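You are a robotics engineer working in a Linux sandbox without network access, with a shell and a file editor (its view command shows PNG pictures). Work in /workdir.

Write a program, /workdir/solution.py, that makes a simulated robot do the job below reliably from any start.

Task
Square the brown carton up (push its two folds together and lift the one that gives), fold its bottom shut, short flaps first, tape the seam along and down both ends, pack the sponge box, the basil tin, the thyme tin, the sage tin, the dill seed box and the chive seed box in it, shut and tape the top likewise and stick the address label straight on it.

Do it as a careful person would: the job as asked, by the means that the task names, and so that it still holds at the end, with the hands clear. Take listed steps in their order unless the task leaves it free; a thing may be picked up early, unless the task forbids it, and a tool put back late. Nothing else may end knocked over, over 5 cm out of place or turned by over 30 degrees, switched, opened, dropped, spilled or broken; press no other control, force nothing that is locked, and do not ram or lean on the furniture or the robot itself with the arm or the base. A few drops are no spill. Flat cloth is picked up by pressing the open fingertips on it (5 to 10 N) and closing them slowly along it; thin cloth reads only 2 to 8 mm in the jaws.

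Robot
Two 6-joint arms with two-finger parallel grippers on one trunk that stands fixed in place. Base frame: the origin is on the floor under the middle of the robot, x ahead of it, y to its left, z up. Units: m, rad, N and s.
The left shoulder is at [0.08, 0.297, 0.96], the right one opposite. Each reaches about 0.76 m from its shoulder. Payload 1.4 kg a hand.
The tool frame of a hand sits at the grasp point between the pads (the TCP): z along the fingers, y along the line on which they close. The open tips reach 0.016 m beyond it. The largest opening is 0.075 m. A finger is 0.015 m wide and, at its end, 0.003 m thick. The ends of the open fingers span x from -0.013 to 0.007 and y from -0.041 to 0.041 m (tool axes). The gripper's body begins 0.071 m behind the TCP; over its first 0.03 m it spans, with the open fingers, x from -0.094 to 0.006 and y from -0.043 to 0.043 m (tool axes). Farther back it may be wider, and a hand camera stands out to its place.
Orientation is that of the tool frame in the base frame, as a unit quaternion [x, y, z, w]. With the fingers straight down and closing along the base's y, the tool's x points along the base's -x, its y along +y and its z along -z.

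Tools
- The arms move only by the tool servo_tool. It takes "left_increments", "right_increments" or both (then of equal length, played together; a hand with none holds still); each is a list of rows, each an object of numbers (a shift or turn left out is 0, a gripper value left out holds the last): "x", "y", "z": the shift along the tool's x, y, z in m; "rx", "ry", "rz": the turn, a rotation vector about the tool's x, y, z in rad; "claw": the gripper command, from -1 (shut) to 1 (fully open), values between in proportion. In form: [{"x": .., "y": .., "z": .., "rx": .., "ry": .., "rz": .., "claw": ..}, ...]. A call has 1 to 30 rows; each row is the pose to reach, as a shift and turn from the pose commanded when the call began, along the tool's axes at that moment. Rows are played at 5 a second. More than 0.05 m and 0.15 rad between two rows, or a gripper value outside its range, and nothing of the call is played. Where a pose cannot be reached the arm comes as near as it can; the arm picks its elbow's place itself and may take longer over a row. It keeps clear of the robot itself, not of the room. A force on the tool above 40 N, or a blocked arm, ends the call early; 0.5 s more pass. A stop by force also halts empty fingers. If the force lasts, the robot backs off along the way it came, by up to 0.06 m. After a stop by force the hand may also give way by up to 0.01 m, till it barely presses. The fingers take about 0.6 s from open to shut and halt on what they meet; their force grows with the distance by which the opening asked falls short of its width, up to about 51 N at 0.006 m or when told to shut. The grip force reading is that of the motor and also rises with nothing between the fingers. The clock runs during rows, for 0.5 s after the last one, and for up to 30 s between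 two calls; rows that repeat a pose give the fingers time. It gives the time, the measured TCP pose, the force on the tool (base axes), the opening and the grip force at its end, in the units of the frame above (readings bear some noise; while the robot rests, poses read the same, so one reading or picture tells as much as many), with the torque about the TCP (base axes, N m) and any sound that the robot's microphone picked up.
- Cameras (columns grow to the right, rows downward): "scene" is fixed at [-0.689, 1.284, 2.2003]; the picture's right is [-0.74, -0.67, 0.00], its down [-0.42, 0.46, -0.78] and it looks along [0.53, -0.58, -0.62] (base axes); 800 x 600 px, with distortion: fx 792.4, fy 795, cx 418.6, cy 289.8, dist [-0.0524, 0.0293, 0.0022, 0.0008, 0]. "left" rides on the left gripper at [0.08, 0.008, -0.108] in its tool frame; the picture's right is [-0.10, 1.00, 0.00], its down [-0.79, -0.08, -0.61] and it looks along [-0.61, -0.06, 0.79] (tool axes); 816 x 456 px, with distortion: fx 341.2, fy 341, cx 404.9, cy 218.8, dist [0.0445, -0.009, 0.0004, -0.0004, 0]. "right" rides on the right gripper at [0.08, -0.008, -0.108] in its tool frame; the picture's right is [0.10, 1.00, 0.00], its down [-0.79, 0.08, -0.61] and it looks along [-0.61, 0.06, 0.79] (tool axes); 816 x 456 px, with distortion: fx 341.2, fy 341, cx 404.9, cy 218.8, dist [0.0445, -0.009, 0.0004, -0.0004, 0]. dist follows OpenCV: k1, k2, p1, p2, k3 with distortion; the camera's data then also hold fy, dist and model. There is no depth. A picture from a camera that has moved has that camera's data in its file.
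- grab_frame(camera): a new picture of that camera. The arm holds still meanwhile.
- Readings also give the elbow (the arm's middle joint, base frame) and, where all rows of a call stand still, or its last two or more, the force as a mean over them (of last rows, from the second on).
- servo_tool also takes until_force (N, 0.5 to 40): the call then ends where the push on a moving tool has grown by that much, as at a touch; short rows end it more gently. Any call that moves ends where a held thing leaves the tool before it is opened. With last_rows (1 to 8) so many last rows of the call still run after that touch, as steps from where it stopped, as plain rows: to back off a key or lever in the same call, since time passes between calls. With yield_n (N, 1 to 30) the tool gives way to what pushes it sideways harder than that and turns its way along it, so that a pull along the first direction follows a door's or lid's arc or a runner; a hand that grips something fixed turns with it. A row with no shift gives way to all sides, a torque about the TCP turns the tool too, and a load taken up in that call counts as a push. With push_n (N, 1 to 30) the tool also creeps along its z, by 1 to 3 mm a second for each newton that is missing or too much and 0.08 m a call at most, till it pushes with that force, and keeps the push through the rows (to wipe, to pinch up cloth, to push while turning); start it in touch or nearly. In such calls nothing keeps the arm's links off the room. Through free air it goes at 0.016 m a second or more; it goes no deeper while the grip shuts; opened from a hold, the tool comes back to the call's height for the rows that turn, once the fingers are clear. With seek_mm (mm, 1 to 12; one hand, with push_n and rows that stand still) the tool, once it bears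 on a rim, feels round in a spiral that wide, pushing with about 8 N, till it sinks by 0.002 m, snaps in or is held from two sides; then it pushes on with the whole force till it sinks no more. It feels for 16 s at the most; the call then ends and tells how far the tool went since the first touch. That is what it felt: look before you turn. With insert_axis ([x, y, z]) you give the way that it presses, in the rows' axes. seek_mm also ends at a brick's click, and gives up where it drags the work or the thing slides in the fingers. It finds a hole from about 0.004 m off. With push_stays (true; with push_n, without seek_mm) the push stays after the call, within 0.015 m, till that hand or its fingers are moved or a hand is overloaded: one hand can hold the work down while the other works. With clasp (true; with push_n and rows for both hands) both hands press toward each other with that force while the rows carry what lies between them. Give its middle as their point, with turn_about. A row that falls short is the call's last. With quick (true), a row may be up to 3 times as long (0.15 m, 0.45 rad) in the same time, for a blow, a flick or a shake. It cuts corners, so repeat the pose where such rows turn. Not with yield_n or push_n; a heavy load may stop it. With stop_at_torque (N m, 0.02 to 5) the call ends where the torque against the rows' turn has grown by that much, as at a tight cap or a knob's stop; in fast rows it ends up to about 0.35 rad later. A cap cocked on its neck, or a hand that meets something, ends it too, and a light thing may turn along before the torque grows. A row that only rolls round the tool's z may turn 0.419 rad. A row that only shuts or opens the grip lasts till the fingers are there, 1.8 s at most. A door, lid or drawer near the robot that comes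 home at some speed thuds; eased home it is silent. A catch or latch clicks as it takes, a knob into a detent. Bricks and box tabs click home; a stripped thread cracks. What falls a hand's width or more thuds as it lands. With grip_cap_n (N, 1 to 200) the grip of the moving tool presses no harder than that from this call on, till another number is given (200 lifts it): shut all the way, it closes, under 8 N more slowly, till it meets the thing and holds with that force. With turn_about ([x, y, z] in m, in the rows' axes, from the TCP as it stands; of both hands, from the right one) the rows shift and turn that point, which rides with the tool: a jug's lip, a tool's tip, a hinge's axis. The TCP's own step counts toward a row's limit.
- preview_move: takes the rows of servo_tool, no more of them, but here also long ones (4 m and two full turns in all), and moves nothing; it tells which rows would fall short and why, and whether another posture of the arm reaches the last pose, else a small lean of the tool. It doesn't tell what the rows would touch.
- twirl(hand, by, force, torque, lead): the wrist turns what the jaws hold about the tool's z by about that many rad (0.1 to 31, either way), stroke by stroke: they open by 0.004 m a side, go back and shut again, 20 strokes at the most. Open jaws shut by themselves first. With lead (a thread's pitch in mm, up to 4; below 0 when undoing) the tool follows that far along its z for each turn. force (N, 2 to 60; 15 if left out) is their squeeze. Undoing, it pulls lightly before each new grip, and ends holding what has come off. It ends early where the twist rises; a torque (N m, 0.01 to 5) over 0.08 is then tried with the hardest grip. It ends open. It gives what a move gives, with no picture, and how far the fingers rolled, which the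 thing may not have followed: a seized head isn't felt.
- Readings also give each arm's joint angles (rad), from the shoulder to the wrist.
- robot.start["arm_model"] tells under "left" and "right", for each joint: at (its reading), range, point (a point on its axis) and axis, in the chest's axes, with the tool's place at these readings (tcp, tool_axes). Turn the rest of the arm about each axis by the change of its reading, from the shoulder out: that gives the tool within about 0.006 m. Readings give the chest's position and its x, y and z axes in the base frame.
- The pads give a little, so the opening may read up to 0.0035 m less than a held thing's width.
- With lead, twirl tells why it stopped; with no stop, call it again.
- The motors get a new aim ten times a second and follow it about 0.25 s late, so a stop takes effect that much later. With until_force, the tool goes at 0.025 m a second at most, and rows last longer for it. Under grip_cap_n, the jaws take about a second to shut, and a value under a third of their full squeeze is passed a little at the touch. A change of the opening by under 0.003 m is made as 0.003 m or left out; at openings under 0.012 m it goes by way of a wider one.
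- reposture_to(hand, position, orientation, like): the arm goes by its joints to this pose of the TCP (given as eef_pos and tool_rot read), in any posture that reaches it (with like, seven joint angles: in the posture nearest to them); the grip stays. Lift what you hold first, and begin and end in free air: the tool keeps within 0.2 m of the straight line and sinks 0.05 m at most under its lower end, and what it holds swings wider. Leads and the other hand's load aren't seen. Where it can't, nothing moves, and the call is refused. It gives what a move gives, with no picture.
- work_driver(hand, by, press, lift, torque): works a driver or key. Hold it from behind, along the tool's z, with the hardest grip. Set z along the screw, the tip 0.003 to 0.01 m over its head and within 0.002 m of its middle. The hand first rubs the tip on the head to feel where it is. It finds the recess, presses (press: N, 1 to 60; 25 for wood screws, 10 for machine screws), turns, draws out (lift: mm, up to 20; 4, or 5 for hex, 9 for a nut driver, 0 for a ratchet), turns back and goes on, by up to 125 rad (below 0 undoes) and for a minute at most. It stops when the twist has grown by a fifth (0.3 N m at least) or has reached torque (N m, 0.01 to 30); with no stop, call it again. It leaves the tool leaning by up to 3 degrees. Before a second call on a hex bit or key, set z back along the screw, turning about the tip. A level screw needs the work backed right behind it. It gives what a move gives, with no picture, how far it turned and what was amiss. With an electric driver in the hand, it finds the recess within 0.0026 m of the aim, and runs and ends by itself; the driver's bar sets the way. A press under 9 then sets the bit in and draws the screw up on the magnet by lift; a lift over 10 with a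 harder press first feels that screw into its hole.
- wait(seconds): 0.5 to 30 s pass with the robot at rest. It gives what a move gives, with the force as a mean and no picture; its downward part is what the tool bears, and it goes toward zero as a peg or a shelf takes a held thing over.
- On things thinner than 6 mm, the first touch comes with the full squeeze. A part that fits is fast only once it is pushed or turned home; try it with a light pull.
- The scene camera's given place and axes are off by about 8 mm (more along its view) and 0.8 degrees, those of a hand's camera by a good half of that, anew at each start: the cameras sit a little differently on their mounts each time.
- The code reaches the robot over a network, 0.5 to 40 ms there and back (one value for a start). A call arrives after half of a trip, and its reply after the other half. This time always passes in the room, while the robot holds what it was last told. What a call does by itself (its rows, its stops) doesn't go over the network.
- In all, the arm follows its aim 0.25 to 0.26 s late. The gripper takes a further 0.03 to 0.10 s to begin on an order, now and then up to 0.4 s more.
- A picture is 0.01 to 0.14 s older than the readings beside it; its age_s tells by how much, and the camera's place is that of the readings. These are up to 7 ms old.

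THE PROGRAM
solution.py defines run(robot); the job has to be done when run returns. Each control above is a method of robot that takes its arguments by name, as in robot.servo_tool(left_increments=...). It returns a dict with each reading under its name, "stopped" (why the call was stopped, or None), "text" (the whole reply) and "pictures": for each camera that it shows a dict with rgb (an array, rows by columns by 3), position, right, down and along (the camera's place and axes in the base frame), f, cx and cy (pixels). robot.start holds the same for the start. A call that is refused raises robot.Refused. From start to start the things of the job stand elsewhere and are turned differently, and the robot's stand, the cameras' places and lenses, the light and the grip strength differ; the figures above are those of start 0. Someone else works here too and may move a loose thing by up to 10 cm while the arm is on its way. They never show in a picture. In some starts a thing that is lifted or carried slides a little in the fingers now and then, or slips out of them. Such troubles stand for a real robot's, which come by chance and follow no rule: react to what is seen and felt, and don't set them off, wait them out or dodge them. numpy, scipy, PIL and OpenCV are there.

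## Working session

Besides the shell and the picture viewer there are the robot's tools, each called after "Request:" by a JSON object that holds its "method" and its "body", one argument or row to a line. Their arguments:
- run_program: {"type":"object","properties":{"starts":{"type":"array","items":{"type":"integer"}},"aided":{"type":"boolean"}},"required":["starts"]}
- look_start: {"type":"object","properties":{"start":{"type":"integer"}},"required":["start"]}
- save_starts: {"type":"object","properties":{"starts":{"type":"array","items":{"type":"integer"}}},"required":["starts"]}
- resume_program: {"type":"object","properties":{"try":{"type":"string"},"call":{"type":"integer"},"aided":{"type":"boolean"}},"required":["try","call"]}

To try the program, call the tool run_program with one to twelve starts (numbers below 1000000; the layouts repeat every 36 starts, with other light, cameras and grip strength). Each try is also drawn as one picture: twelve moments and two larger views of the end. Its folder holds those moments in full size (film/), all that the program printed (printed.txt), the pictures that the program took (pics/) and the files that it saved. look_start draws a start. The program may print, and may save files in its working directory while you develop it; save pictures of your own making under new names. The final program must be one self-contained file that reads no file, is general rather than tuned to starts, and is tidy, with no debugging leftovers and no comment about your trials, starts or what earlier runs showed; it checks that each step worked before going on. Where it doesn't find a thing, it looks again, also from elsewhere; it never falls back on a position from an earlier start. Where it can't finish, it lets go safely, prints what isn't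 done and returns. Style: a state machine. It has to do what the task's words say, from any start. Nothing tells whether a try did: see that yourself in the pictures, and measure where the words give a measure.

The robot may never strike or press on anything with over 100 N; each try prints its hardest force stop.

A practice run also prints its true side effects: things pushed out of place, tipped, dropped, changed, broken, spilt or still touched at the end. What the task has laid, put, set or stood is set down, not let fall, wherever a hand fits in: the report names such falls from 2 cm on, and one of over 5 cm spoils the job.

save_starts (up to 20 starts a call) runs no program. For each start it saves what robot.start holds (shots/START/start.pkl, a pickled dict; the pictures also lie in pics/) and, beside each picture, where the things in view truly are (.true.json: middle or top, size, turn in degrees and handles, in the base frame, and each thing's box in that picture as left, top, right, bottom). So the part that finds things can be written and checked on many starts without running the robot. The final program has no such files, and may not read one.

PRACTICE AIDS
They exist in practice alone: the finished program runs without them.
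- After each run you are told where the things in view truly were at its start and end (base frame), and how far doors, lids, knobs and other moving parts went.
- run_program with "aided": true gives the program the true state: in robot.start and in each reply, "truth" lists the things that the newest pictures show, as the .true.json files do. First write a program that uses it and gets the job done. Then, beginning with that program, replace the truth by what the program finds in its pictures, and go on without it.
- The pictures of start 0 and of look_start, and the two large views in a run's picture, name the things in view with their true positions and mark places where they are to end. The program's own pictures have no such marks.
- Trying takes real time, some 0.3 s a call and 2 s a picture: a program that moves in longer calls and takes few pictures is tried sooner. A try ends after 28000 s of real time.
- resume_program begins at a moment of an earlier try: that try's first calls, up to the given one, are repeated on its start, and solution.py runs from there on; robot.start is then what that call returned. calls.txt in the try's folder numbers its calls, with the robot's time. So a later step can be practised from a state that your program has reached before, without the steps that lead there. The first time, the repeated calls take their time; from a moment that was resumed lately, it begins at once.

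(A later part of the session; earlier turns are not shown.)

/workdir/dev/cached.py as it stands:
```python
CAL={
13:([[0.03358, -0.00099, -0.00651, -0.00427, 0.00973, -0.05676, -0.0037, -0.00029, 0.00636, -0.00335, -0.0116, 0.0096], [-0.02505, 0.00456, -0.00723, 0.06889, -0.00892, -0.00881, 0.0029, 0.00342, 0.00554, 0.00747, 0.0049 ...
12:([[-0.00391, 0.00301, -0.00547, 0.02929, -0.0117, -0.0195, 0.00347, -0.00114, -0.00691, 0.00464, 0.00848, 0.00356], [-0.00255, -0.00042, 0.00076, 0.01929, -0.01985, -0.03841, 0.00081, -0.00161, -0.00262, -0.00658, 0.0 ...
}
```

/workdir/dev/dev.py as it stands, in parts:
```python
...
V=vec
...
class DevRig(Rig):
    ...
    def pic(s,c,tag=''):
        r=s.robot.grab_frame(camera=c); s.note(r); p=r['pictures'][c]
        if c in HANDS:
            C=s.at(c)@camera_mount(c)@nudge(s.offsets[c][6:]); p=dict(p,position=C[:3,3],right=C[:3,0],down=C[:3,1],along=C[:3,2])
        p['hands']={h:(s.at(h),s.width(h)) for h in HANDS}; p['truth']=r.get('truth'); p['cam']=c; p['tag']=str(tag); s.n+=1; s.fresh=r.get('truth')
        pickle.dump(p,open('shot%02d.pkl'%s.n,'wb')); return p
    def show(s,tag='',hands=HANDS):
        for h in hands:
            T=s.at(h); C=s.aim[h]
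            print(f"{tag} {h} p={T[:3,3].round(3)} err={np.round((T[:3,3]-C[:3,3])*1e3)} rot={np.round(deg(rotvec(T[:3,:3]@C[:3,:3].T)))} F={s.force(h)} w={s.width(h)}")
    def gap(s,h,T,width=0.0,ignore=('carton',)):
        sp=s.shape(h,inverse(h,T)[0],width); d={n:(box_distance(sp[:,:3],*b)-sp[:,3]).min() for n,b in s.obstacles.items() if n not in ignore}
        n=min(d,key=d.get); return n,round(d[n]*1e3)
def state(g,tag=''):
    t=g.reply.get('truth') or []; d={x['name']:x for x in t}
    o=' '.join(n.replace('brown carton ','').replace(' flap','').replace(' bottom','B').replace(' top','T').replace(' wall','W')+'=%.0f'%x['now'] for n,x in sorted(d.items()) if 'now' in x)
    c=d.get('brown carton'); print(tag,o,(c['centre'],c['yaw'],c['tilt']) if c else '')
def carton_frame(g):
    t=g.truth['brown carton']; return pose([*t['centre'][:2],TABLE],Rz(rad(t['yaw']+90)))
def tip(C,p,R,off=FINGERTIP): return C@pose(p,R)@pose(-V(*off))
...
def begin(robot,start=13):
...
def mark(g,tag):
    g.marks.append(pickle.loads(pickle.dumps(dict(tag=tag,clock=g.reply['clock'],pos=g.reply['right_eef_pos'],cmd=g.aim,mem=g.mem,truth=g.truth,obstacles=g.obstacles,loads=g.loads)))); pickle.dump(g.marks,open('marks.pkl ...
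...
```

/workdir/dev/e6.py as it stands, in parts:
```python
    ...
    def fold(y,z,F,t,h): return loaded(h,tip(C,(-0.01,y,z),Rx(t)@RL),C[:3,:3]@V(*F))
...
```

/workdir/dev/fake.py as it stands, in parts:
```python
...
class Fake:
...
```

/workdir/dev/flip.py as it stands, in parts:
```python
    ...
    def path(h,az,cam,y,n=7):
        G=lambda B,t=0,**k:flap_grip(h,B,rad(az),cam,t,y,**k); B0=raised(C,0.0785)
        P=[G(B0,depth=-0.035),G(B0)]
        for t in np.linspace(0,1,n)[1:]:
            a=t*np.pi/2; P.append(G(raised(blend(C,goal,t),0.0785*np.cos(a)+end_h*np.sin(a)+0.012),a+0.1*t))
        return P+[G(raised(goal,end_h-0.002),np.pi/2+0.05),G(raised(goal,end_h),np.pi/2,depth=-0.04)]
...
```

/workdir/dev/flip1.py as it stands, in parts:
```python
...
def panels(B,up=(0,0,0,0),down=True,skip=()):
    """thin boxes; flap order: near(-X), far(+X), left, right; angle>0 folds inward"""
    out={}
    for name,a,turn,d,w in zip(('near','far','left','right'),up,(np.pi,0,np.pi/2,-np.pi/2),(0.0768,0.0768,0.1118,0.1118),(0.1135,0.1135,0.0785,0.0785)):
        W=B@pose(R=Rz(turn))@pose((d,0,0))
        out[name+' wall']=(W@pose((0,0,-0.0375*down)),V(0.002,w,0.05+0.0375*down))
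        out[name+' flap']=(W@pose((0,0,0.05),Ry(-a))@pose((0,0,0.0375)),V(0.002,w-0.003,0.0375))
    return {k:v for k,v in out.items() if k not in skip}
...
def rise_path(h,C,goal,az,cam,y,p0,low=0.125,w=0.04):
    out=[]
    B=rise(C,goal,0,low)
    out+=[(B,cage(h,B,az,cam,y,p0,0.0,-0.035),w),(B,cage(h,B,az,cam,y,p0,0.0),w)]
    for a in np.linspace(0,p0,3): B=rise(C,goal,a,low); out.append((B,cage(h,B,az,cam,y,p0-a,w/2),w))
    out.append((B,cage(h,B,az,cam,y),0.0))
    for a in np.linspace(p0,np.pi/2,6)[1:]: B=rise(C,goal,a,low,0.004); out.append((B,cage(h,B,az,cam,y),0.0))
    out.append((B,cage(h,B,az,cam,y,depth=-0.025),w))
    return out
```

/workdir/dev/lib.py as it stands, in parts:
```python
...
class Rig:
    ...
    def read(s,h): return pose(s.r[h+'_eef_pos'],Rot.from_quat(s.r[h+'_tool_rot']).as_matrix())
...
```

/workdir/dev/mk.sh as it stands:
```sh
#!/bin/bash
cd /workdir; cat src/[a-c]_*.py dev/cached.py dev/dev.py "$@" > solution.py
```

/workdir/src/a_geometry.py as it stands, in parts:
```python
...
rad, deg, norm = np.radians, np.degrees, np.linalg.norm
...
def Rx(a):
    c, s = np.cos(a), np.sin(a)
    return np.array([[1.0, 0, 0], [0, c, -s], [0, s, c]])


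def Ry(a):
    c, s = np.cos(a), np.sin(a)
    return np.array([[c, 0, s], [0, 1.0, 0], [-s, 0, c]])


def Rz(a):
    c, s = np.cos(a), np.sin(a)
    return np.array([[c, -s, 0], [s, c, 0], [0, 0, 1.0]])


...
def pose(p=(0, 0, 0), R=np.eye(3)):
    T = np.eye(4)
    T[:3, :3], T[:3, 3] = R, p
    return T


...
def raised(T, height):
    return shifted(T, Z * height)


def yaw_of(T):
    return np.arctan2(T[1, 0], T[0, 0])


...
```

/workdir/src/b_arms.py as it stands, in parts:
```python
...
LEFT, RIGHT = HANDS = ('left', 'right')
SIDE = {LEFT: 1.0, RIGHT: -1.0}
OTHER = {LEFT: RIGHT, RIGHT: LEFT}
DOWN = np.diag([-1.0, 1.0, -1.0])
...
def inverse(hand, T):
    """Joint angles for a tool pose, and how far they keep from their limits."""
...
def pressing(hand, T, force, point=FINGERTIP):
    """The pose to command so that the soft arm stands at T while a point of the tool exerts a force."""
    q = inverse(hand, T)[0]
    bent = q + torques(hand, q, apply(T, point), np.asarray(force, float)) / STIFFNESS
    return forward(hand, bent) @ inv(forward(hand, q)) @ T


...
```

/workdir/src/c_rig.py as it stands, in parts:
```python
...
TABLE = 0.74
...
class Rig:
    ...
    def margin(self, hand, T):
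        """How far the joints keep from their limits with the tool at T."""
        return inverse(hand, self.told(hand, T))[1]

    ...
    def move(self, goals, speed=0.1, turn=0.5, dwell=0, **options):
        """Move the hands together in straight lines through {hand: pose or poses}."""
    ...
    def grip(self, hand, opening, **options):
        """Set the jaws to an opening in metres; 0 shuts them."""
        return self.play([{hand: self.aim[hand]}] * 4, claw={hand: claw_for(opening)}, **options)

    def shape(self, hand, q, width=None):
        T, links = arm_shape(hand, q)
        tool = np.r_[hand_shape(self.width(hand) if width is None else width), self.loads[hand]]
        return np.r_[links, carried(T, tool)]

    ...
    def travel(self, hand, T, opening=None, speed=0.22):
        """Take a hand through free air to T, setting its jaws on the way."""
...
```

Request:
{"method": "resume_program", "body": {
  "try": "016_start13",
  "call": 26,
  "aided": true
}}

```text
start 13: the program ran to its end; ended at 71 s after 14 calls; force stops 0; side effects: none; picture: runs/039_start13/film.png
truly, at the start (base frame, m): brown carton middle [0.397, 0.074, 0.742], turned -80.0 degrees; sponge box middle [0.458, 0.271, 0.77], turned 175.0 degrees; brown carton inside top [0.353, 0.067, 0.818], turned -80.0 degrees; basil tin middle [0.385, 0.453, 0.765], turned 164.0 degrees; thyme tin middle [0.373, 0.366, 0.765], turned 172.0 degrees; sage tin middle [0.361, 0.279, 0.765], turned -180.0 degrees; dill seed box middle [0.482, 0.442, 0.761], turned 169.0 degrees; chive seed box middle [0.471, 0.36, 0.761], turned 172.0 degrees; address label middle [0.402, -0.449, 0.824], turned -90.0 degrees; brown carton front bottom flap middle [0.309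, 0.059, 0.742], turned to 0.0 degrees (shut 90.0, open 0.0); brown carton left bottom flap middle [0.307, 0.094, 0.748], turned to 0.0 degrees (shut 90.0, open 0.0); brown carton back bottom flap middle [0.334, -0.089, 0.751], turned to 0.0 degrees (shut 90.0, open 0.0); goods board middle [0.423, 0.359, 0.744], turned 172.0 degrees; brown carton left wall middle [0.391, 0.109, 0.748], turned to 2.0 degrees (shut 90.0, open 0.0); brown carton back wall middle [0.422, -0.074, 0.751], turned to 178.0 degrees (shut 90.0, open 0.0); brown carton left top flap middle [0.474, 0.123, 0.748], turned to 0.0 degrees (shut 90.0, open 0.0)
truly, at the end (base frame, m): brown carton middle [0.373, -0.032, 0.866], turned -66.0 degrees; sponge box middle [0.458, 0.272, 0.77], turned 175.0 degrees; brown carton inside top [0.444, -0.001, 0.911], turned -66.0 degrees; basil tin middle [0.385, 0.453, 0.765], turned 164.0 degrees; thyme tin middle [0.373, 0.366, 0.765], turned 172.0 degrees; sage tin middle [0.362, 0.279, 0.765], turned -180.0 degrees; dill seed box middle [0.482, 0.442, 0.761], turned 170.0 degrees; chive seed box middle [0.471, 0.361, 0.761], turned 172.0 degrees; address label middle [0.402, -0.449, 0.824], turned -90.0 degrees; brown carton right bottom flap middle [0.493, -0.118, 0.951], turned to -0.0 degrees (shut 90.0, open 0.0); brown carton left bottom flap middle [0.404, 0.087, 0.951], turned to 0.0 degrees (shut 90.0, open 0.0); brown carton front bottom flap middle [0.374, -0.032, 0.955], turned to 0.1 degrees (shut 90.0, open 0.0); green tape gun middle [0.406, -0.313, 0.778], turned 0.0 degrees; brown carton right wall middle [0.493, -0.118, 0.866], turned to 77.8 degrees (shut 90.0, open 0.0); brown carton left wall middle [0.404, 0.087, 0.866], turned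 to 77.8 degrees (shut 90.0, open 0.0); goods board middle [0.423, 0.359, 0.744], turned 172.0 degrees
truly, parts that move: brown carton front bottom flap turns from 90 (shut) to 0 (open) degrees: 0 at the start, 0 to 0.1 on the way, 0.1 at the end; brown carton left bottom flap turns from 90 (shut) to 0 (open) degrees: 0 at the start, 0 to 0 on the way, 0 at the end; brown carton back bottom flap turns from 90 (shut) to 0 (open) degrees: 0 at the start, -7.2 to 10.8 on the way, 0.9 at the end; brown carton left wall turns from 90 (shut) to 0 (open) degrees: 2 at the start, 2 to 85 on the way, 77.8 at the end; brown carton back wall turns from 90 (shut) to 0 (open) degrees: 178 at the start, 95 to 178 on the way, 102.2 at the end; brown carton left top flap turns from 90 (shut) to 0 (open) degrees: 0 at the start, 0 to 0 on the way, 0 at the end; brown carton right wall turns from 90 (shut) to 0 (open) degrees: 85 at the start, 77.8 to 85 on the way, 77.8 at the end; brown carton right bottom flap turns from 90 (shut) to 0 (open) degrees: -0 at the start, -0 to -0 on the way, -0 at the end
 resumed 016 over
at left p=[ 0.291 -0.     0.89 ] err=[-1. -0.  1.] rot=[0. 0. 1.] F=[-0.4  0.2  2.6] w=0.04
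 backB=0 backT=0 backW=95 frontB=0 leftB=0 leftW=85 rightB=-0 rightW=85 ([0.409, -0.024, 0.742], -82.0, 0)
 backB=-1 backW=95 frontB=0 leftB=0 leftW=85 rightB=-0 rightW=85 ([0.406, -0.02, 0.796], -82.0, 26)
grip left p=[0.346 0.013 0.995] err=[ 0. -2.  2.] rot=[ 0. -0. -0.] F=[0.  0.1 3.6] w=0.0025
 backB=0 backW=97 frontB=0 leftB=0 leftW=83 rightB=-0 rightW=83 ([0.4, -0.018, 0.799], -81.0, 29)
 backB=-7 backW=98 frontB=0 leftB=0 leftW=82 rightB=-0 rightW=82 ([0.412, -0.008, 0.835], -81.0, 51)
 backB=8 backW=98 frontB=0 leftB=0 leftW=82 rightB=-0 rightW=82 ([0.447, -0.002, 0.857], -84.0, 76)
turned left p=[0.535 0.04  1.012] err=[ 56. -13.  32.] rot=[ -3. -17.  -3.] F=[ 1.7  0.2 12.7] w=0.0032
 backB=11 backW=99 frontB=0 leftB=0 leftW=81 rightB=-0 rightW=81 ([0.449, -0.002, 0.858], -84.0, 77)
down left p=[0.538 0.038 1.008] err=[ 59. -15.  34.] rot=[ -3. -18.  -3.] F=[ 7.1 -2.2 14.5] w=0.0032
 backB=1 backW=102 frontB=0 leftB=0 leftW=78 rightB=-0 rightW=78 ([0.373, -0.032, 0.866], -66.0, 90)
 backB=1 backW=102 frontB=0 leftB=0 leftW=78 rightB=-0 ([0.373, -0.032, 0.866], -66.0, 90)
 frontB=0 leftB=0 leftW=78 rightB=-0 rightW=78 ([0.373, -0.032, 0.866], -66.0, 90)
MARK stood 71.2
```

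View /workdir/runs/039_start13/film.png

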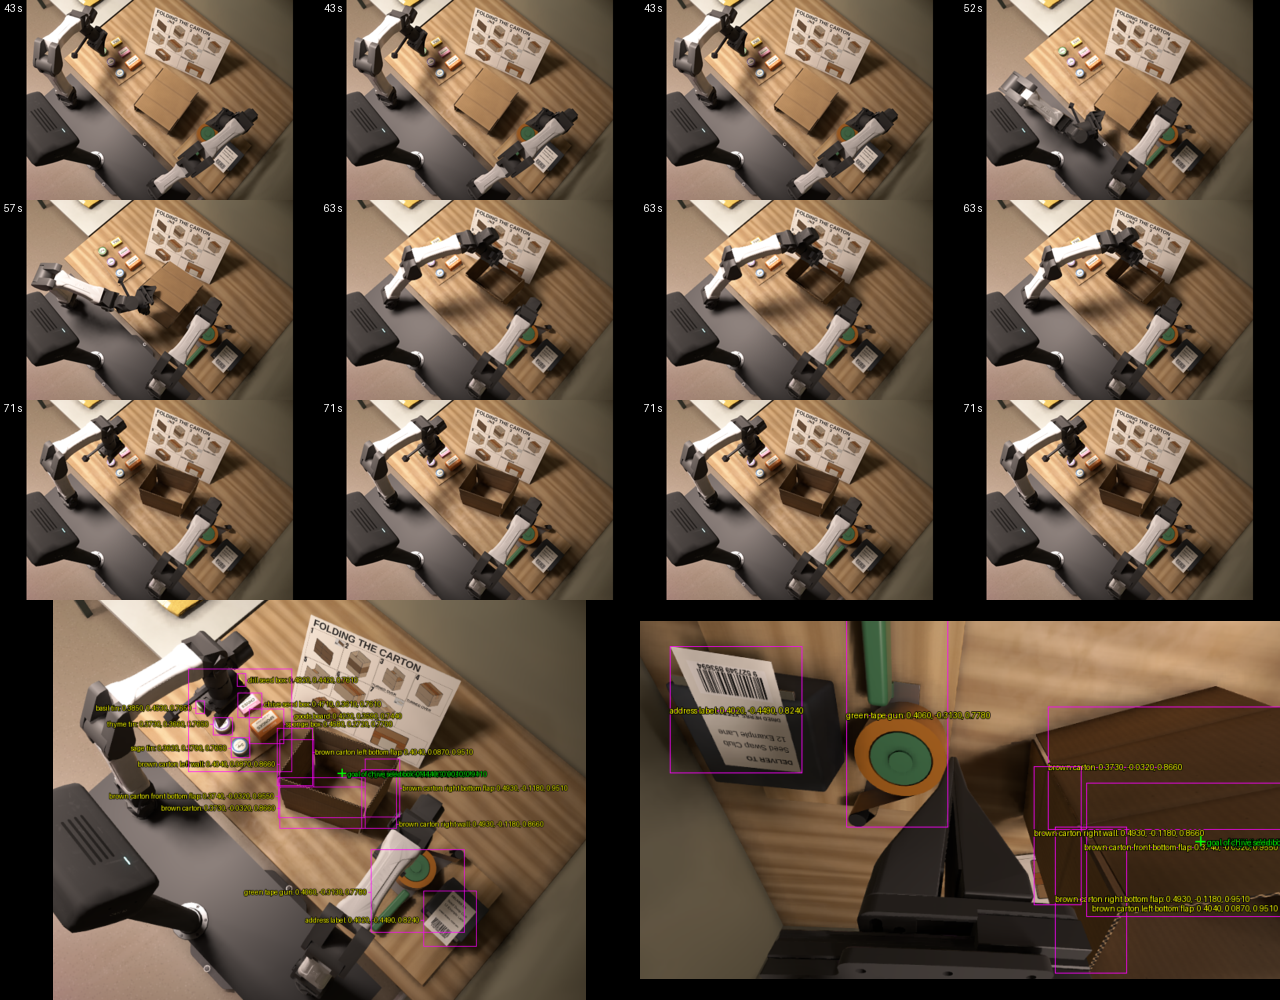

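```bash
cd /workdir; sed -i 's/B=rise(C,goal,a,low,0.004)/B=rise(C,goal,a,low,0.025 if a<1.5 else 0.015)/' dev/flip1.py
cat > dev/e10.py <<'EOF'
def stand_up(g,C,goal,low=0.125):
    h=LEFT; path=rise_path(h,C,goal,rad(30),-1,0.04,rad(30),low); P=[T for B,T,w in path]
    g.travel(RIGHT,pose((0.33,-0.25,0.98),DOWN))
    g.travel(h,P[0],0.04); g.move({h:P[1]},speed=0.05,dwell=1); g.show('at',[h]); state(g)
    g.move({h:P[2:5]},speed=0.06); state(g)
    g.move({h:P[5]},speed=0.03,claw={h:-1},dwell=3); g.show('grip',[h]); state(g)
    g.move({h:[raised(P[5],0.02)]+P[6:9]},speed=0.08); state(g); g.show('mid',[h]); g.move({h:P[9:11]},speed=0.08,dwell=1); state(g); g.show('turned',[h])
    g.move({h:raised(P[10],-0.018)},speed=0.03,dwell=1); state(g); g.show('down',[h])
    g.grip(h,0.04); state(g); g.move({h:raised(P[11],-0.012)}); state(g)
    g.obstacles['carton']=(raised(goal,0.125),V(0.08,0.115,0.125))
    g.travel(h,pose((0.33,0.3*SIDE[h],0.98),DOWN))
def run(robot):
    g=begin(robot); C=carton_frame(g); g.obstacles['carton']=(raised(C,0.08),V(0.125,0.12,0.08))
    stand_up(g,C,pose((0.41,0.0,TABLE),Rz(rad(10))))
    g.pic('scene'); state(g); mark(g,'stood')
EOF
dev/mk.sh dev/flip1.py dev/e10.py; python dev/fake.py 016_start13 over 2>&1 | cut -c1-120 | grep -v "^ back" | tail -3
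```

```text
down left p=[0.479 0.053 0.973] err=[-0.  0. -0.] rot=[ 0.  0. -0.] F=[0 0 0] w=0.0
MARK stood 70.5
clock 70.5 cpu 0.6334631443023682
```

Request:
{"method": "resume_program", "body": {
  "try": "016_start13",
  "call": 26,
  "aided": true
}}

```text
start 13: the program ran to its end; ended at 72 s after 12 calls; force stops 0; side effects: none; picture: runs/040_start13/film.png
truly, at the start (base frame, m): brown carton middle [0.397, 0.074, 0.742], turned -80.0 degrees; sponge box middle [0.458, 0.271, 0.77], turned 175.0 degrees; brown carton inside top [0.353, 0.067, 0.818], turned -80.0 degrees; basil tin middle [0.385, 0.453, 0.765], turned 164.0 degrees; thyme tin middle [0.373, 0.366, 0.765], turned 172.0 degrees; sage tin middle [0.361, 0.279, 0.765], turned -180.0 degrees; dill seed box middle [0.482, 0.442, 0.761], turned 169.0 degrees; chive seed box middle [0.471, 0.36, 0.761], turned 172.0 degrees; address label middle [0.402, -0.449, 0.824], turned -90.0 degrees; brown carton front bottom flap middle [0.309, 0.059, 0.742], turned to 0.0 degrees (shut 90.0, open 0.0); brown carton left bottom flap middle [0.307, 0.094, 0.748], turned to 0.0 degrees (shut 90.0, open 0.0); brown carton back bottom flap middle [0.334, -0.089, 0.751], turned to 0.0 degrees (shut 90.0, open 0.0); goods board middle [0.423, 0.359, 0.744], turned 172.0 degrees; brown carton left wall middle [0.391, 0.109, 0.748], turned to 2.0 degrees (shut 90.0, open 0.0); brown carton back wall middle [0.422, -0.074, 0.751], turned to 178.0 degrees (shut 90.0, open 0.0); brown carton left top flap middle [0.474, 0.123, 0.748], turned to 0.0 degrees (shut 90.0, open 0.0)
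truly, at the end (base frame, m): brown carton middle [0.356, -0.007, 0.866], turned -79.0 degrees; sponge box middle [0.458, 0.272, 0.77], turned 175.0 degrees; brown carton inside top [0.431, 0.008, 0.911], turned -79.0 degrees; basil tin middle [0.385, 0.453, 0.765], turned 164.0 degrees; thyme tin middle [0.373, 0.366, 0.765], turned 172.0 degrees; sage tin middle [0.362, 0.279, 0.765], turned -180.0 degrees; dill seed box middle [0.482, 0.442, 0.761], turned 170.0 degrees; chive seed box middle [0.471, 0.361, 0.761], turned 172.0 degrees; address label middle [0.402, -0.449, 0.824], turned -90.0 degrees; brown carton right bottom flap middle [0.454, -0.112, 0.951], turned to -0.0 degrees (shut 90.0, open 0.0); brown carton left bottom flap middle [0.411, 0.107, 0.951], turned to 0.0 degrees (shut 90.0, open 0.0); brown carton right wall middle [0.454, -0.112, 0.866], turned to 81.9 degrees (shut 90.0, open 0.0); green tape gun middle [0.406, -0.313, 0.778], turned 0.0 degrees; brown carton left wall middle [0.411, 0.107, 0.866], turned to 81.9 degrees (shut 90.0, open 0.0); brown carton front bottom flap middle [0.356, -0.007, 0.955], turned to 0.1 degrees (shut 90.0, open 0.0); goods board middle [0.423, 0.359, 0.744], turned 172.0 degrees
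truly, parts that move: brown carton front bottom flap turns from 90 (shut) to 0 (open) degrees: 0 at the start, 0 to 0.1 on the way, 0.1 at the end; brown carton left bottom flap turns from 90 (shut) to 0 (open) degrees: 0 at the start, 0 to 0 on the way, 0 at the end; brown carton back bottom flap turns from 90 (shut) to 0 (open) degrees: 0 at the start, -1.2 to 5 on the way, 0.8 at the end; brown carton left wall turns from 90 (shut) to 0 (open) degrees: 2 at the start, 2 to 85 on the way, 81.9 at the end; brown carton back wall turns from 90 (shut) to 0 (open) degrees: 178 at the start, 95 to 178 on the way, 98.1 at the end; brown carton left top flap turns from 90 (shut) to 0 (open) degrees: 0 at the start, 0 to 0 on the way, 0 at the end; brown carton right wall turns from 90 (shut) to 0 (open) degrees: 85 at the start, 81.9 to 85 on the way, 81.9 at the end; brown carton right bottom flap turns from 90 (shut) to 0 (open) degrees: -0 at the start, -0 to -0 on the way, -0 at the end
 resumed 016 over
at left p=[0.291 0.    0.89 ] err=[-1.  0.  2.] rot=[-0.  0.  0.] F=[-0.6  0.2  2.9] w=0.04
 backB=0 backT=0 backW=95 frontB=0 leftB=0 leftW=85 rightB=-0 rightW=85 ([0.409, -0.024, 0.742], -82.0, 0)
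 backB=-1 backW=95 frontB=0 leftB=0 leftW=85 rightB=-0 rightW=85 ([0.402, -0.02, 0.798], -82.0, 27)
grip left p=[0.347 0.013 0.995] err=[ 0. -2.  2.] rot=[-0. -0. -0.] F=[-0.6  1.2  1.6] w=0.0025
 backB=0 backW=98 frontB=0 leftB=0 leftW=82 rightB=-0 rightW=82 ([0.397, -0.015, 0.799], -82.0, 29)
 backB=-0 backW=98 frontB=0 leftB=0 leftW=82 rightB=-0 rightW=82 ([0.359, -0.007, 0.859], -80.0, 65)
mid left p=[0.427 0.04  1.042] err=[-1.  3. -2.] rot=[ 1. -0.  0.] F=[-5.7  3.3 -4.3] w=0.0025
 backB=3 backW=98 frontB=0 leftB=0 leftW=82 rightB=-0 rightW=82 ([0.349, -0.007, 0.867], -79.0, 90)
turned left p=[0.482 0.053 0.996] err=[4. 0. 5.] rot=[-0. -2.  0.] F=[-6.7  2.7  2.6] w=0.0025
 backB=5 backW=98 frontB=0 leftB=0 leftW=82 rightB=-0 rightW=82 ([0.358, -0.007, 0.868], -79.0, 91)
down left p=[0.488 0.05  0.991] err=[ 9. -3. 18.] rot=[-2. -4.  0.] F=[-1.2  4.2 20.6] w=0.0025
 backB=1 backW=98 frontB=0 leftB=0 leftW=82 rightB=-0 rightW=82 ([0.356, -0.007, 0.866], -79.0, 90)
 backB=1 backW=98 frontB=0 leftB=0 leftW=82 rightB=-0 rightW=82 ([0.356, -0.007, 0.866], -79.0, 90)
 frontB=0 leftB=0 leftW=82 rightB=-0 rightW=82 ([0.356, -0.007, 0.866], -79.0, 90)
MARK stood 72.0
```

```bash
cd /workdir
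tail -3 runs/040_start13/calls.txt
cat > dev/fold.py <<'EOF'
def box_frame(g):
    l,r,c=(g.truth['brown carton'+n] for n in (' left wall',' right wall',''))
    return pose((V(*l['centre'])+r['centre'])/2,Rz(rad(c['yaw']+90)))
def short_tip(h,B,a,r=0.052,x=0.03,lean=rad(25),pitch=rad(-8),gap=0.0):
    s=SIDE[h]; n=V(0,s*np.cos(a),np.sin(a)); d=V(0,-s*np.sin(a),np.cos(a))
    p=V(x,s*0.1118,0.05)+d*r+n*(0.005+gap)
    return tip(B,p,Ry(pitch)@Rx(-s*lean)@DOWN)
def lean_for(a): return rad(np.interp(deg(a),[0,90,150],[30,15,0]))
EOF
cat > dev/e12.py <<'EOF'
def run(robot):
    g=begin(robot); B=box_frame(g); print(B[:3,3],deg(yaw_of(B))); g.obstacles.pop('carton',None); g.obstacles.update(panels(B))
    both=lambda a,**k:{h:short_tip(h,B,rad(a),lean=lean_for(rad(a)),**k) for h in HANDS}
    for a in (0,45,90,120,150): print(a,[(g.gap(h,T,0,('left flap','right flap')),round(g.margin(h,T),2)) for h,T in both(a).items()])
    for h,T in both(0,gap=0.025).items(): g.travel(h,T,0)
    def arc(a0,a1): 
        P=[both(a) for a in np.linspace(a0,a1,int(abs(a1-a0)/10)+2)]; g.move({h:[p[h] for p in P] for h in HANDS},speed=0.05,dwell=2); state(g,a1)
    arc(0,30); g.show(); arc(30,60); g.show(); arc(60,90); g.show(); g.pic('scene'); arc(90,10)
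    arc(10,120); g.show(); arc(120,30); arc(30,150); g.show(); g.pic('scene'); arc(150,50); g.pic('scene'); mark(g,'short')
EOF
dev/mk.sh dev/flip1.py dev/fold.py dev/e12.py; python dev/fake.py 040_start13 stood 2>&1 | cut -c1-120 | head -8
```

```text
36 67.5 s servo_tool
37 72.0 s servo_tool
38 72.0 s grab_frame
 resumed 040 stood
[ 0.4325 -0.0025  0.866 ] 11.0
0 [(('far flap', 14), np.float64(0.59)), (('far flap', 14), np.float64(0.1))]
45 [(('far flap', 2), np.float64(0.51)), (('far flap', 2), np.float64(0.11))]
90 [(('far flap', 0), np.float64(0.48)), (('far flap', 0), np.float64(0.18))]
120 [(('near flap', -3), np.float64(0.43)), (('near flap', -3), np.float64(0.22))]
150 [(('near flap', -23), np.float64(0.38)), (('near flap', -23), np.float64(0.25))]
30 backB=1 backT=0 backW=98 frontB=0 frontT=0 leftB=0 leftT=0 leftW=82 rightB=-0 rightT=-0 rightW=82 ([0.356, -0.007, 0.
```

```bash
cd /workdir; sed -i 's/r=0.052,x=0.03,lean=rad(25),pitch=rad(-8)/r=0.052,x=-0.032,lean=rad(25),pitch=rad(0)/' dev/fold.py; dev/mk.sh dev/flip1.py dev/fold.py dev/e12.py; python dev/fake.py 040_start13 stood 2>&1 | cut -c1-120 | head -7; cat > /tmp/t1.py <<'EOF'
import sys,os; sys.path.insert(0,'/workdir/dev'); sys.path.insert(0,'/workdir')
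from fake import *; from solution import *
r=Fake('040_start13','stood'); g=begin(r); B=box_frame(g)
for a in (0,45,90,120,150):
    s=[g.shape(h,inverse(h,short_tip(h,B,rad(a),lean=lean_for(rad(a))))[0],0) for h in HANDS]; print(a,(cdist(s[0][:,:3],s[1][:,:3])-s[0][:,3:]-s[1][:,3]).min())
EOF
python /tmp/t1.py
```

```text
 resumed 040 stood
[ 0.4325 -0.0025  0.866 ] 11.0
0 [(('near flap', 36), np.float64(0.54)), (('near flap', 36), np.float64(0.16))]
45 [(('far flap', 30), np.float64(0.47)), (('far flap', 30), np.float64(0.22))]
90 [(('far flap', 11), np.float64(0.45)), (('far flap', 11), np.float64(0.31))]
120 [(('far flap', 11), np.float64(0.4)), (('far flap', 11), np.float64(0.35))]
150 [(('near flap', 10), np.float64(0.35)), (('near flap', 10), np.float64(0.37))]
 resumed 040 stood
0 0.22840384757729343
45 0.1321506863619425
90 0.07200717048956705
120 0.038729125139111704
150 0.023940629630056748
```

Request:
{"method": "resume_program", "body": {
  "try": "040_start13",
  "call": 38,
  "aided": true
}}

```text
start 13: the program ran to its end; ended at 99 s after 13 calls; force stops 0; side effects: none; picture: runs/041_start13/film.png
truly, at the start (base frame, m): brown carton middle [0.397, 0.074, 0.742], turned -80.0 degrees; sponge box middle [0.458, 0.271, 0.77], turned 175.0 degrees; brown carton inside top [0.353, 0.067, 0.818], turned -80.0 degrees; basil tin middle [0.385, 0.453, 0.765], turned 164.0 degrees; thyme tin middle [0.373, 0.366, 0.765], turned 172.0 degrees; sage tin middle [0.361, 0.279, 0.765], turned -180.0 degrees; dill seed box middle [0.482, 0.442, 0.761], turned 169.0 degrees; chive seed box middle [0.471, 0.36, 0.761], turned 172.0 degrees; address label middle [0.402, -0.449, 0.824], turned -90.0 degrees; brown carton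 front bottom flap middle [0.309, 0.059, 0.742], turned to 0.0 degrees (shut 90.0, open 0.0); brown carton left bottom flap middle [0.307, 0.094, 0.748], turned to 0.0 degrees (shut 90.0, open 0.0); brown carton back bottom flap middle [0.334, -0.089, 0.751], turned to 0.0 degrees (shut 90.0, open 0.0); goods board middle [0.423, 0.359, 0.744], turned 172.0 degrees; brown carton left wall middle [0.391, 0.109, 0.748], turned to 2.0 degrees (shut 90.0, open 0.0); brown carton back wall middle [0.422, -0.074, 0.751], turned to 178.0 degrees (shut 90.0, open 0.0); brown carton left top flap middle [0.474, 0.123, 0.748], turned to 0.0 degrees (shut 90.0, open 0.0)
truly, at the end (base frame, m): brown carton middle [0.356, -0.016, 0.866], turned -78.0 degrees; sponge box middle [0.458, 0.272, 0.77], turned 175.0 degrees; brown carton inside top [0.431, 0.0, 0.911], turned -78.0 degrees; basil tin middle [0.385, 0.453, 0.765], turned 164.0 degrees; thyme tin middle [0.373, 0.366, 0.765], turned 172.0 degrees; sage tin middle [0.362, 0.279, 0.765], turned -180.0 degrees; dill seed box middle [0.482, 0.442, 0.761], turned 170.0 degrees; chive seed box middle [0.471, 0.361, 0.761], turned 172.0 degrees; address label middle [0.402, -0.449, 0.824], turned -90.0 degrees; brown carton left bottom flap middle [0.415, 0.071, 0.926], turned to 70.5 degrees (shut 90.0, open 0.0); brown carton right bottom flap middle [0.449, -0.077, 0.924], turned to 74.0 degrees (shut 90.0, open 0.0); brown carton front bottom flap middle [0.355, -0.016, 0.955], turned to -1.5 degrees (shut 90.0, open 0.0); brown carton right wall middle [0.455, -0.113, 0.866], turned to 87.4 degrees (shut 90.0, open 0.0); brown carton left wall middle [0.41, 0.106, 0.866], turned to 87.4 degrees (shut 90.0, open 0.0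); brown carton back bottom flap middle [0.509, 0.009, 0.955], turned to -1.5 degrees (shut 90.0, open 0.0); brown carton back wall middle [0.508, 0.009, 0.866], turned to 92.6 degrees (shut 90.0, open 0.0)
truly, parts that move: brown carton front bottom flap turns from 90 (shut) to 0 (open) degrees: 0 at the start, -2.2 to 0.1 on the way, -1.5 at the end; brown carton left bottom flap turns from 90 (shut) to 0 (open) degrees: 0 at the start, 0 to 132.2 on the way, 70.5 at the end; brown carton back bottom flap turns from 90 (shut) to 0 (open) degrees: 0 at the start, -1.7 to 5 on the way, -1.5 at the end; brown carton left wall turns from 90 (shut) to 0 (open) degrees: 2 at the start, 2 to 87.5 on the way, 87.4 at the end; brown carton back wall turns from 90 (shut) to 0 (open) degrees: 178 at the start, 92.5 to 178 on the way, 92.6 at the end; brown carton left top flap turns from 90 (shut) to 0 (open) degrees: 0 at the start, 0 to 0 on the way, 0 at the end; brown carton right wall turns from 90 (shut) to 0 (open) degrees: 85 at the start, 81.9 to 87.5 on the way, 87.4 at the end; brown carton right bottom flap turns from 90 (shut) to 0 (open) degrees: -0 at the start, -0 to 138.6 on the way, 74 at the end
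 resumed 040 stood
[ 0.4325 -0.0025  0.866 ] 11.0
0 [(('near flap', 36), np.float64(0.54)), (('near flap', 36), np.float64(0.16))]
45 [(('far flap', 30), np.float64(0.47)), (('far flap', 30), np.float64(0.22))]
90 [(('far flap', 11), np.float64(0.45)), (('far flap', 11), np.float64(0.31))]
120 [(('far flap', 11), np.float64(0.4)), (('far flap', 11), np.float64(0.35))]
150 [(('near flap', 10), np.float64(0.35)), (('near flap', 10), np.float64(0.37))]
30 backB=1 backW=98 frontB=0 leftB=18 leftW=82 rightB=15 rightW=82 ([0.358, -0.014, 0.866], -78.0, 90)
 left p=[0.38  0.094 0.977] err=[-3.  7. -1.] rot=[ 2.  0. -0.] F=[-4.2  6.7  1. ] w=0.0
 right p=[ 0.42  -0.114  0.976] err=[  1. -10.  -2.] rot=[-2. -1.  1.] F=[-4.9 -6.8 -0.2] w=0.0
60 backB=-2 backW=95 frontB=-2 leftB=48 leftW=85 rightB=45 rightW=85 ([0.356, -0.014, 0.866], -78.0, 90)
 left p=[0.382 0.072 0.963] err=[-5.  8.  1.] rot=[ 1.  1. -0.] F=[-3.7  4.9  2.7] w=0.0
 right p=[ 0.415 -0.089  0.963] err=[-0. -7.  2.] rot=[-2. -0.  0.] F=[ 2.9 -3.8  6.1] w=0.0
90 backB=-2 backW=93 frontB=-2 leftB=79 leftW=87 rightB=78 rightW=87 ([0.356, -0.015, 0.866], -78.0, 90)
 left p=[0.384 0.06  0.939] err=[-5.  6.  3.] rot=[ 1.  1. -0.] F=[-4.   5.7  4.9] w=0.0
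 right p=[ 0.411 -0.075  0.94 ] err=[-2. -3.  4.] rot=[0. 1. 0.] F=[ 1.7 -1.3  5.5] w=0.0
10 backB=-2 backW=93 frontB=-2 leftB=40 leftW=87 rightB=39 rightW=87 ([0.357, -0.015, 0.866], -78.0, 90)
120 backB=-2 backW=92 frontB=-2 leftB=110 leftW=88 rightB=111 rightW=88 ([0.356, -0.016, 0.866], -78.0, 90)
 left p=[0.388 0.055 0.912] err=[-0. -1.  2.] rot=[-1.  0. -0.] F=[-3.8  3.1  2.4] w=0.0
 right p=[ 0.413 -0.071  0.914] err=[-0.  3.  4.] rot=[ 1. -0.  0.] F=[1.1 0.4 5.8] w=0.0
30 backB=-2 backW=93 frontB=-2 leftB=58 leftW=87 rightB=58 rightW=87 ([0.356, -0.016, 0.866], -78.0, 90)
150 frontB=-2 leftB=132 leftT=0 leftW=88 rightB=139 rightT=-0 rightW=88 ([0.356, -0.016, 0.866], -78.0, 90)
 left p=[0.389 0.064 0.893] err=[ 3. -7.  4.] rot=[-2. -1.  0.] F=[ 0.1 -1.4  4.1] w=0.0
 right p=[ 0.414 -0.083  0.893] err=[-3.  6.  3.] rot=[ 2.  1. -0.] F=[-2.4 -0.1  2.6] w=0.0
50 backB=-2 backW=93 frontB=-2 leftB=70 leftW=87 rightB=74 rightW=87 ([0.356, -0.016, 0.866], -78.0, 90)
MARK short 99.3
```

```bash
cd /workdir; tail -2 runs/041_start13/calls.txt; cat >> dev/fold.py <<'EOF'
def long_tip(h,B,a,e,r=0.052,y=0.0,side=rad(35),gap=0.0):
    """e=+1 far flap, -1 near flap"""
    s=SIDE[h]; n=V(e*np.cos(a),0,np.sin(a)); d=V(-e*np.sin(a),0,np.cos(a))
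    p=V(e*0.0768,y,0.05)+d*r+n*(0.008+gap)
    lean=rad(np.interp(deg(a),[0,90],[25,10]))
    return tip(B,p,Ry(e*lean)@Rx(-s*side)@DOWN@Rz(ROLL[h]))
ROLL={LEFT:0,RIGHT:0}
EOF
cat > /tmp/t1.py <<'EOF'
import sys,os; sys.path.insert(0,'/workdir/dev'); sys.path.insert(0,'/workdir')
from fake import *; from solution import *
r=Fake('041_start13','short'); g=begin(r); B=box_frame(g); base={k:v for k,v in g.obstacles.items() if 'flap' not in k and 'carton' not in k}
for h in HANDS:
  for e in (1,-1):
    for side in (20,35,50):
      for roll in (-90,0,90,180):
        ROLL[h]=rad(roll); ms=[];cs=[]
        for a in (0,30,60,90):
            g.obstacles={**base,**panels(B,(rad(a),rad(a),1.3,1.3))}; T=long_tip(h,B,rad(a),e,side=rad(side),gap=0.002); ms.append(g.margin(h,T)); cs.append(g.gap(h,T))
        if min(ms)>0.05: print(h,e,side,roll,np.round(ms,2),cs)
EOF
dev/mk.sh dev/flip1.py dev/fold.py; python /tmp/t1.py; python dev/sm.py 041_start13 2 3 -c 2 -crop 330,180,630,400 -s 2
```

```text
50 99.3 s servo_tool
51 99.3 s grab_frame
 resumed 041 short
left -1 20 0 [0.78 0.71 0.66 0.65] [('near flap', 0), ('near flap', -2), ('near flap', 3), ('near flap', 6)]
left -1 20 90 [0.75 0.68 0.64 0.63] [('near flap', 4), ('near flap', 4), ('near flap', 5), ('near flap', 5)]
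left -1 35 0 [1.13 1.06 1.01 1.01] [('near flap', -2), ('near flap', -2), ('near flap', 3), ('near flap', 5)]
left -1 35 90 [1.11 1.04 1.   1.  ] [('near flap', 4), ('near flap', 3), ('near flap', 3), ('near flap', 4)]
left -1 50 0 [0.9  1.01 1.04 0.97] [('near flap', -1), ('near flap', -1), ('near flap', 2), ('left flap', 2)]
left -1 50 90 [0.89 1.   1.07 1.07] [('near flap', 1), ('near flap', 2), ('near flap', 2), ('near flap', 2)]
right -1 20 -90 [0.93 0.81 0.72 0.66] [('near flap', 4), ('near flap', 4), ('near flap', 5), ('near flap', 5)]
right -1 20 0 [0.89 0.76 0.66 0.59] [('near flap', 0), ('near flap', -2), ('near flap', 3), ('near flap', 6)]
right -1 20 90 [0.16 0.18 0.2  0.21] [('near flap', 0), ('near flap', 2), ('near flap', 3), ('right flap', -2)]
right -1 35 -90 [0.95 0.93 0.88 0.83] [('near flap', 4), ('near flap', 3), ('near flap', 3), ('near flap', 4)]
right -1 35 0 [1.04 0.91 0.81 0.75] [('near flap', -2), ('near flap', -2), ('near flap', 3), ('near flap', 5)]
right -1 35 90 [0.25 0.27 0.28 0.29] [('near flap', -1), ('near flap', -2), ('near flap', -1), ('right flap', -1)]
right -1 50 -90 [0.85 0.8  0.77 0.74] [('near flap', 1), ('near flap', 2), ('near flap', 2), ('near flap', 2)]
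right -1 50 0 [0.77 0.74 0.72 0.71] [('near flap', -1), ('near flap', -1), ('near flap', 2), ('right flap', 2)]
right -1 50 90 [0.32 0.33 0.34 0.34] [('near flap', -2), ('near flap', -2), ('right flap', -2), ('near flap', -2)]usage: sm.py [-h] [-c C] [-s S] [-g G] [-crop CROP CROP CROP CROP]
             run [ks ...]
sm.py: error: argument -crop: expected 4 arguments
```

```bash
cd /workdir; python - <<'EOF'
s=open('dev/fold.py').read()
i=s.index('def long_tip')
s=s[:i]+'''def long_tip(h,B,a,e,r=0.05,y=0.0,side=rad(35),gap=0.0):
    """e=+1 far flap, -1 near flap"""
    s=SIDE[h]; n=V(e*np.cos(a),0,np.sin(a)); d=V(-e*np.sin(a),0,np.cos(a))
    p=V(e*0.0768,y,0.05)+d*r+n*(0.002+gap)
    if e>0: return tip(B,p,Ry(-rad(np.interp(deg(a),[0,90],[0,10])))@Rx(-s*side)@DOWN,(0.007,-s*0.003,0.016))
    return tip(B,p,Ry(-rad(np.interp(deg(a),[0,90],[25,15])))@Rx(-s*side)@DOWN@Rz(s*np.pi/2),(0.007,-s*0.003,0.016))
'''
open('dev/fold.py','w').write(s)
EOF
cat > /tmp/t1.py <<'EOF'
import sys,os; sys.path.insert(0,'/workdir/dev'); sys.path.insert(0,'/workdir')
from fake import *; from solution import *
r=Fake('041_start13','short'); g=begin(r); B=box_frame(g); base={k:v for k,v in g.obstacles.items() if 'flap' not in k and 'carton' not in k}
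for h in HANDS:
    for side in (20,35,50):
        ms=[];cs=[];ds=[];m2=[]
        for a in (0,30,60,90):
            g.obstacles={**base,**panels(B,(rad(a),rad(a),1.3,1.3))}; T=long_tip(h,B,rad(a),1,side=rad(side),gap=0.002); ms.append(g.margin(h,T)); cs.append(g.gap(h,T))
            o=OTHER[h]; U=long_tip(o,B,rad(a),-1,side=rad(side)); m2.append(g.margin(o,U)); s=[g.shape(h,inverse(h,T)[0],0),g.shape(o,inverse(o,U)[0],0)]; ds.append((cdist(s[0][:,:3],s[1][:,:3])-s[0][:,3:]-s[1][:,3]).min())
        print(h,'far',side,np.round(ms,2),np.round(m2,2),cs,np.round(ds,3))
EOF
dev/mk.sh dev/flip1.py dev/fold.py; python /tmp/t1.py; python dev/sm.py 041_start13 2 3 -c 2 -crop 330 180 630 400 -s 2
```

```text
 resumed 041 short
left far 20 [-0.45 -0.14  0.16  0.43] [0.92 0.85 0.82 0.81] [('far flap', -2), ('far flap', -2), ('far flap', 0), ('far flap', 0)] [ 0.024 -0.013 -0.012 -0.015]
left far 35 [-0.02  0.29  0.6   0.86] [0.96 0.93 0.91 0.91] [('far flap', 2), ('far flap', 0), ('far flap', -1), ('far flap', -1)] [0.069 0.024 0.013 0.012]
left far 50 [0.4  0.71 0.88 0.91] [0.85 0.82 0.79 0.77] [('far flap', 2), ('far flap', 0), ('far flap', -2), ('left flap', -2)] [0.104 0.071 0.064 0.046]
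right far 20 [-0.87 -0.51 -0.14  0.17] [0.73 0.7  0.7  0.73] [('far flap', 0), ('far flap', -1), ('far flap', -2), ('far flap', 0)] [-0.013 -0.014 -0.02  -0.021]
right far 35 [-0.68 -0.32  0.05  0.34] [1.1  1.06 1.06 1.09] [('far flap', 3), ('far flap', -2), ('far flap', -1), ('far flap', -1)] [0.038 0.021 0.013 0.012]
right far 50 [-0.5  -0.15  0.2   0.47] [0.94 1.01 1.05 1.05] [('far flap', 1), ('far flap', -2), ('far flap', -2), ('right flap', -2)] [0.081 0.07  0.064 0.046]
```

View /tmp/m.png

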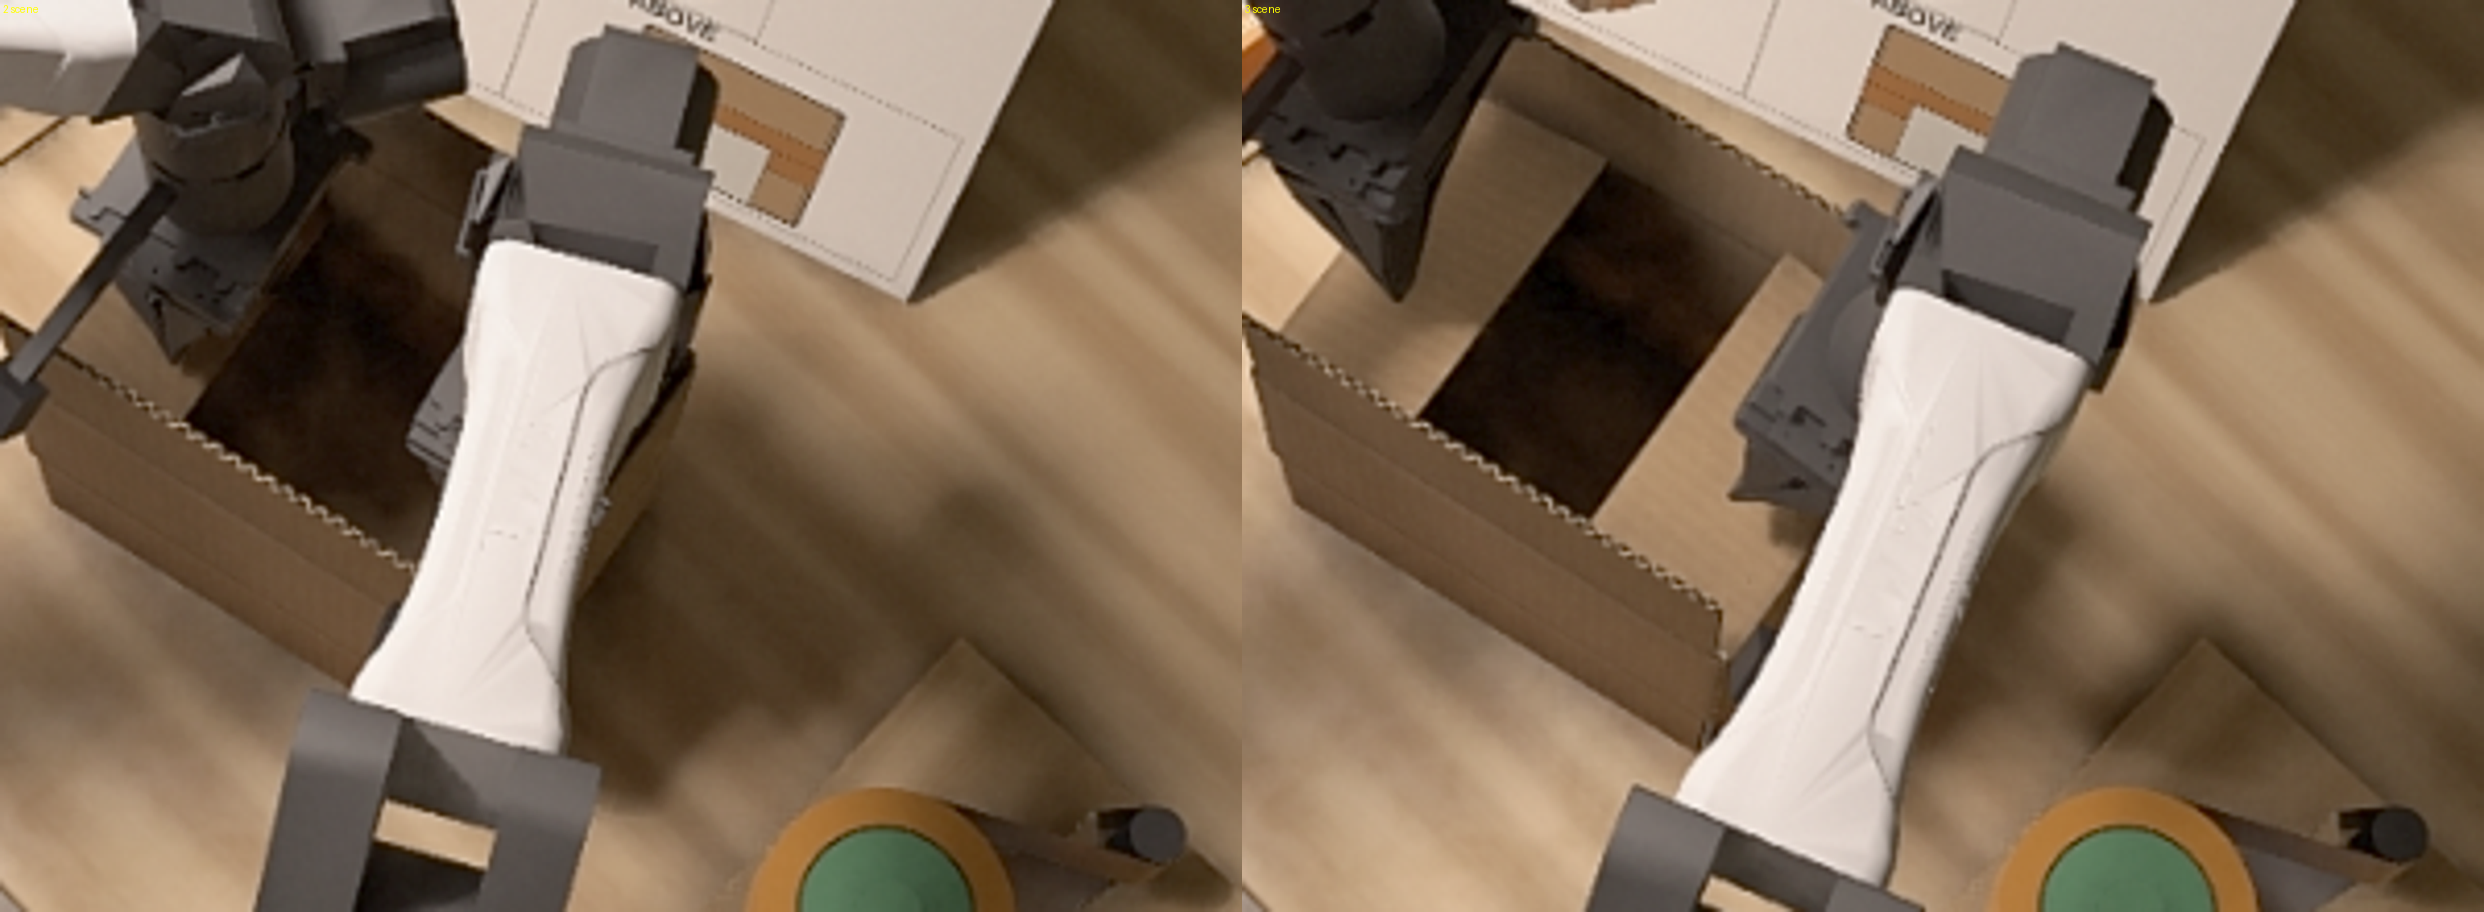

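```bash
cd /workdir; cat >> dev/fold.py <<'EOF'
def straddle(h,B,y,z=0.0,side=rad(30),F=0.0):
    s=SIDE[h]; T=tip(B,(0,y,0.057+z),Rx(-s*side)@DOWN@Rz(s*np.pi/2),(0.007,0,0.016))
    return pressing(h,T,-Z*F)
EOF
cat > dev/e13.py <<'EOF'
def run(robot):
    g=begin(robot); B=box_frame(g); print(B[:3,3],deg(yaw_of(B))); g.obstacles.update(panels(B,(0,0,1.2,1.2)))
    both=lambda a,**k:{h:long_tip(h,B,rad(a),SIDE[h],side=rad(45),**k) for h in HANDS}
    g.move({h:raised(g.aim[h],0.03) for h in HANDS})
    for h,T in both(0,gap=0.02).items(): g.travel(h,T,0)
    def arc(a0,a1): 
        P=[both(a) for a in np.linspace(a0,a1,int(abs(a1-a0)/10)+2)]; g.move({h:[p[h] for p in P] for h in HANDS},speed=0.05,dwell=2); state(g,a1)
    arc(0,20); g.show(); arc(20,40); g.show(); arc(40,70); g.show(); arc(70,100); g.show(); g.pic('scene'); arc(100,20); g.pic('scene')
    g.obstacles.update(panels(B,(0.8,0.8,1.3,1.3))); mark(g,'long')
    g.travel(RIGHT,pose((0.33,-0.25,0.98),DOWN)); 
    g.travel(LEFT,straddle(LEFT,B,0.02,0.06),0.075); g.move({LEFT:straddle(LEFT,B,0.02,0.01)},speed=0.05); state(g); g.show('',[LEFT])
    g.move({LEFT:straddle(LEFT,B,0.02,0,F=8)},speed=0.05,dwell=2); state(g); g.show('',[LEFT]); g.pic('scene'); g.pic(LEFT); mark(g,'held')
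EOF
dev/mk.sh dev/flip1.py dev/fold.py dev/e13.py; python dev/fake.py 041_start13 short 2>&1 | cut -c1-120 | grep -v "backB\| p=" | head
```

```text
 resumed 041 short
[ 0.4325 -0.0035  0.866 ] 12.0
MARK long 121.10000000000002
MARK held 133.50000000000003
clock 133.50000000000003 cpu 0.605093240737915
```

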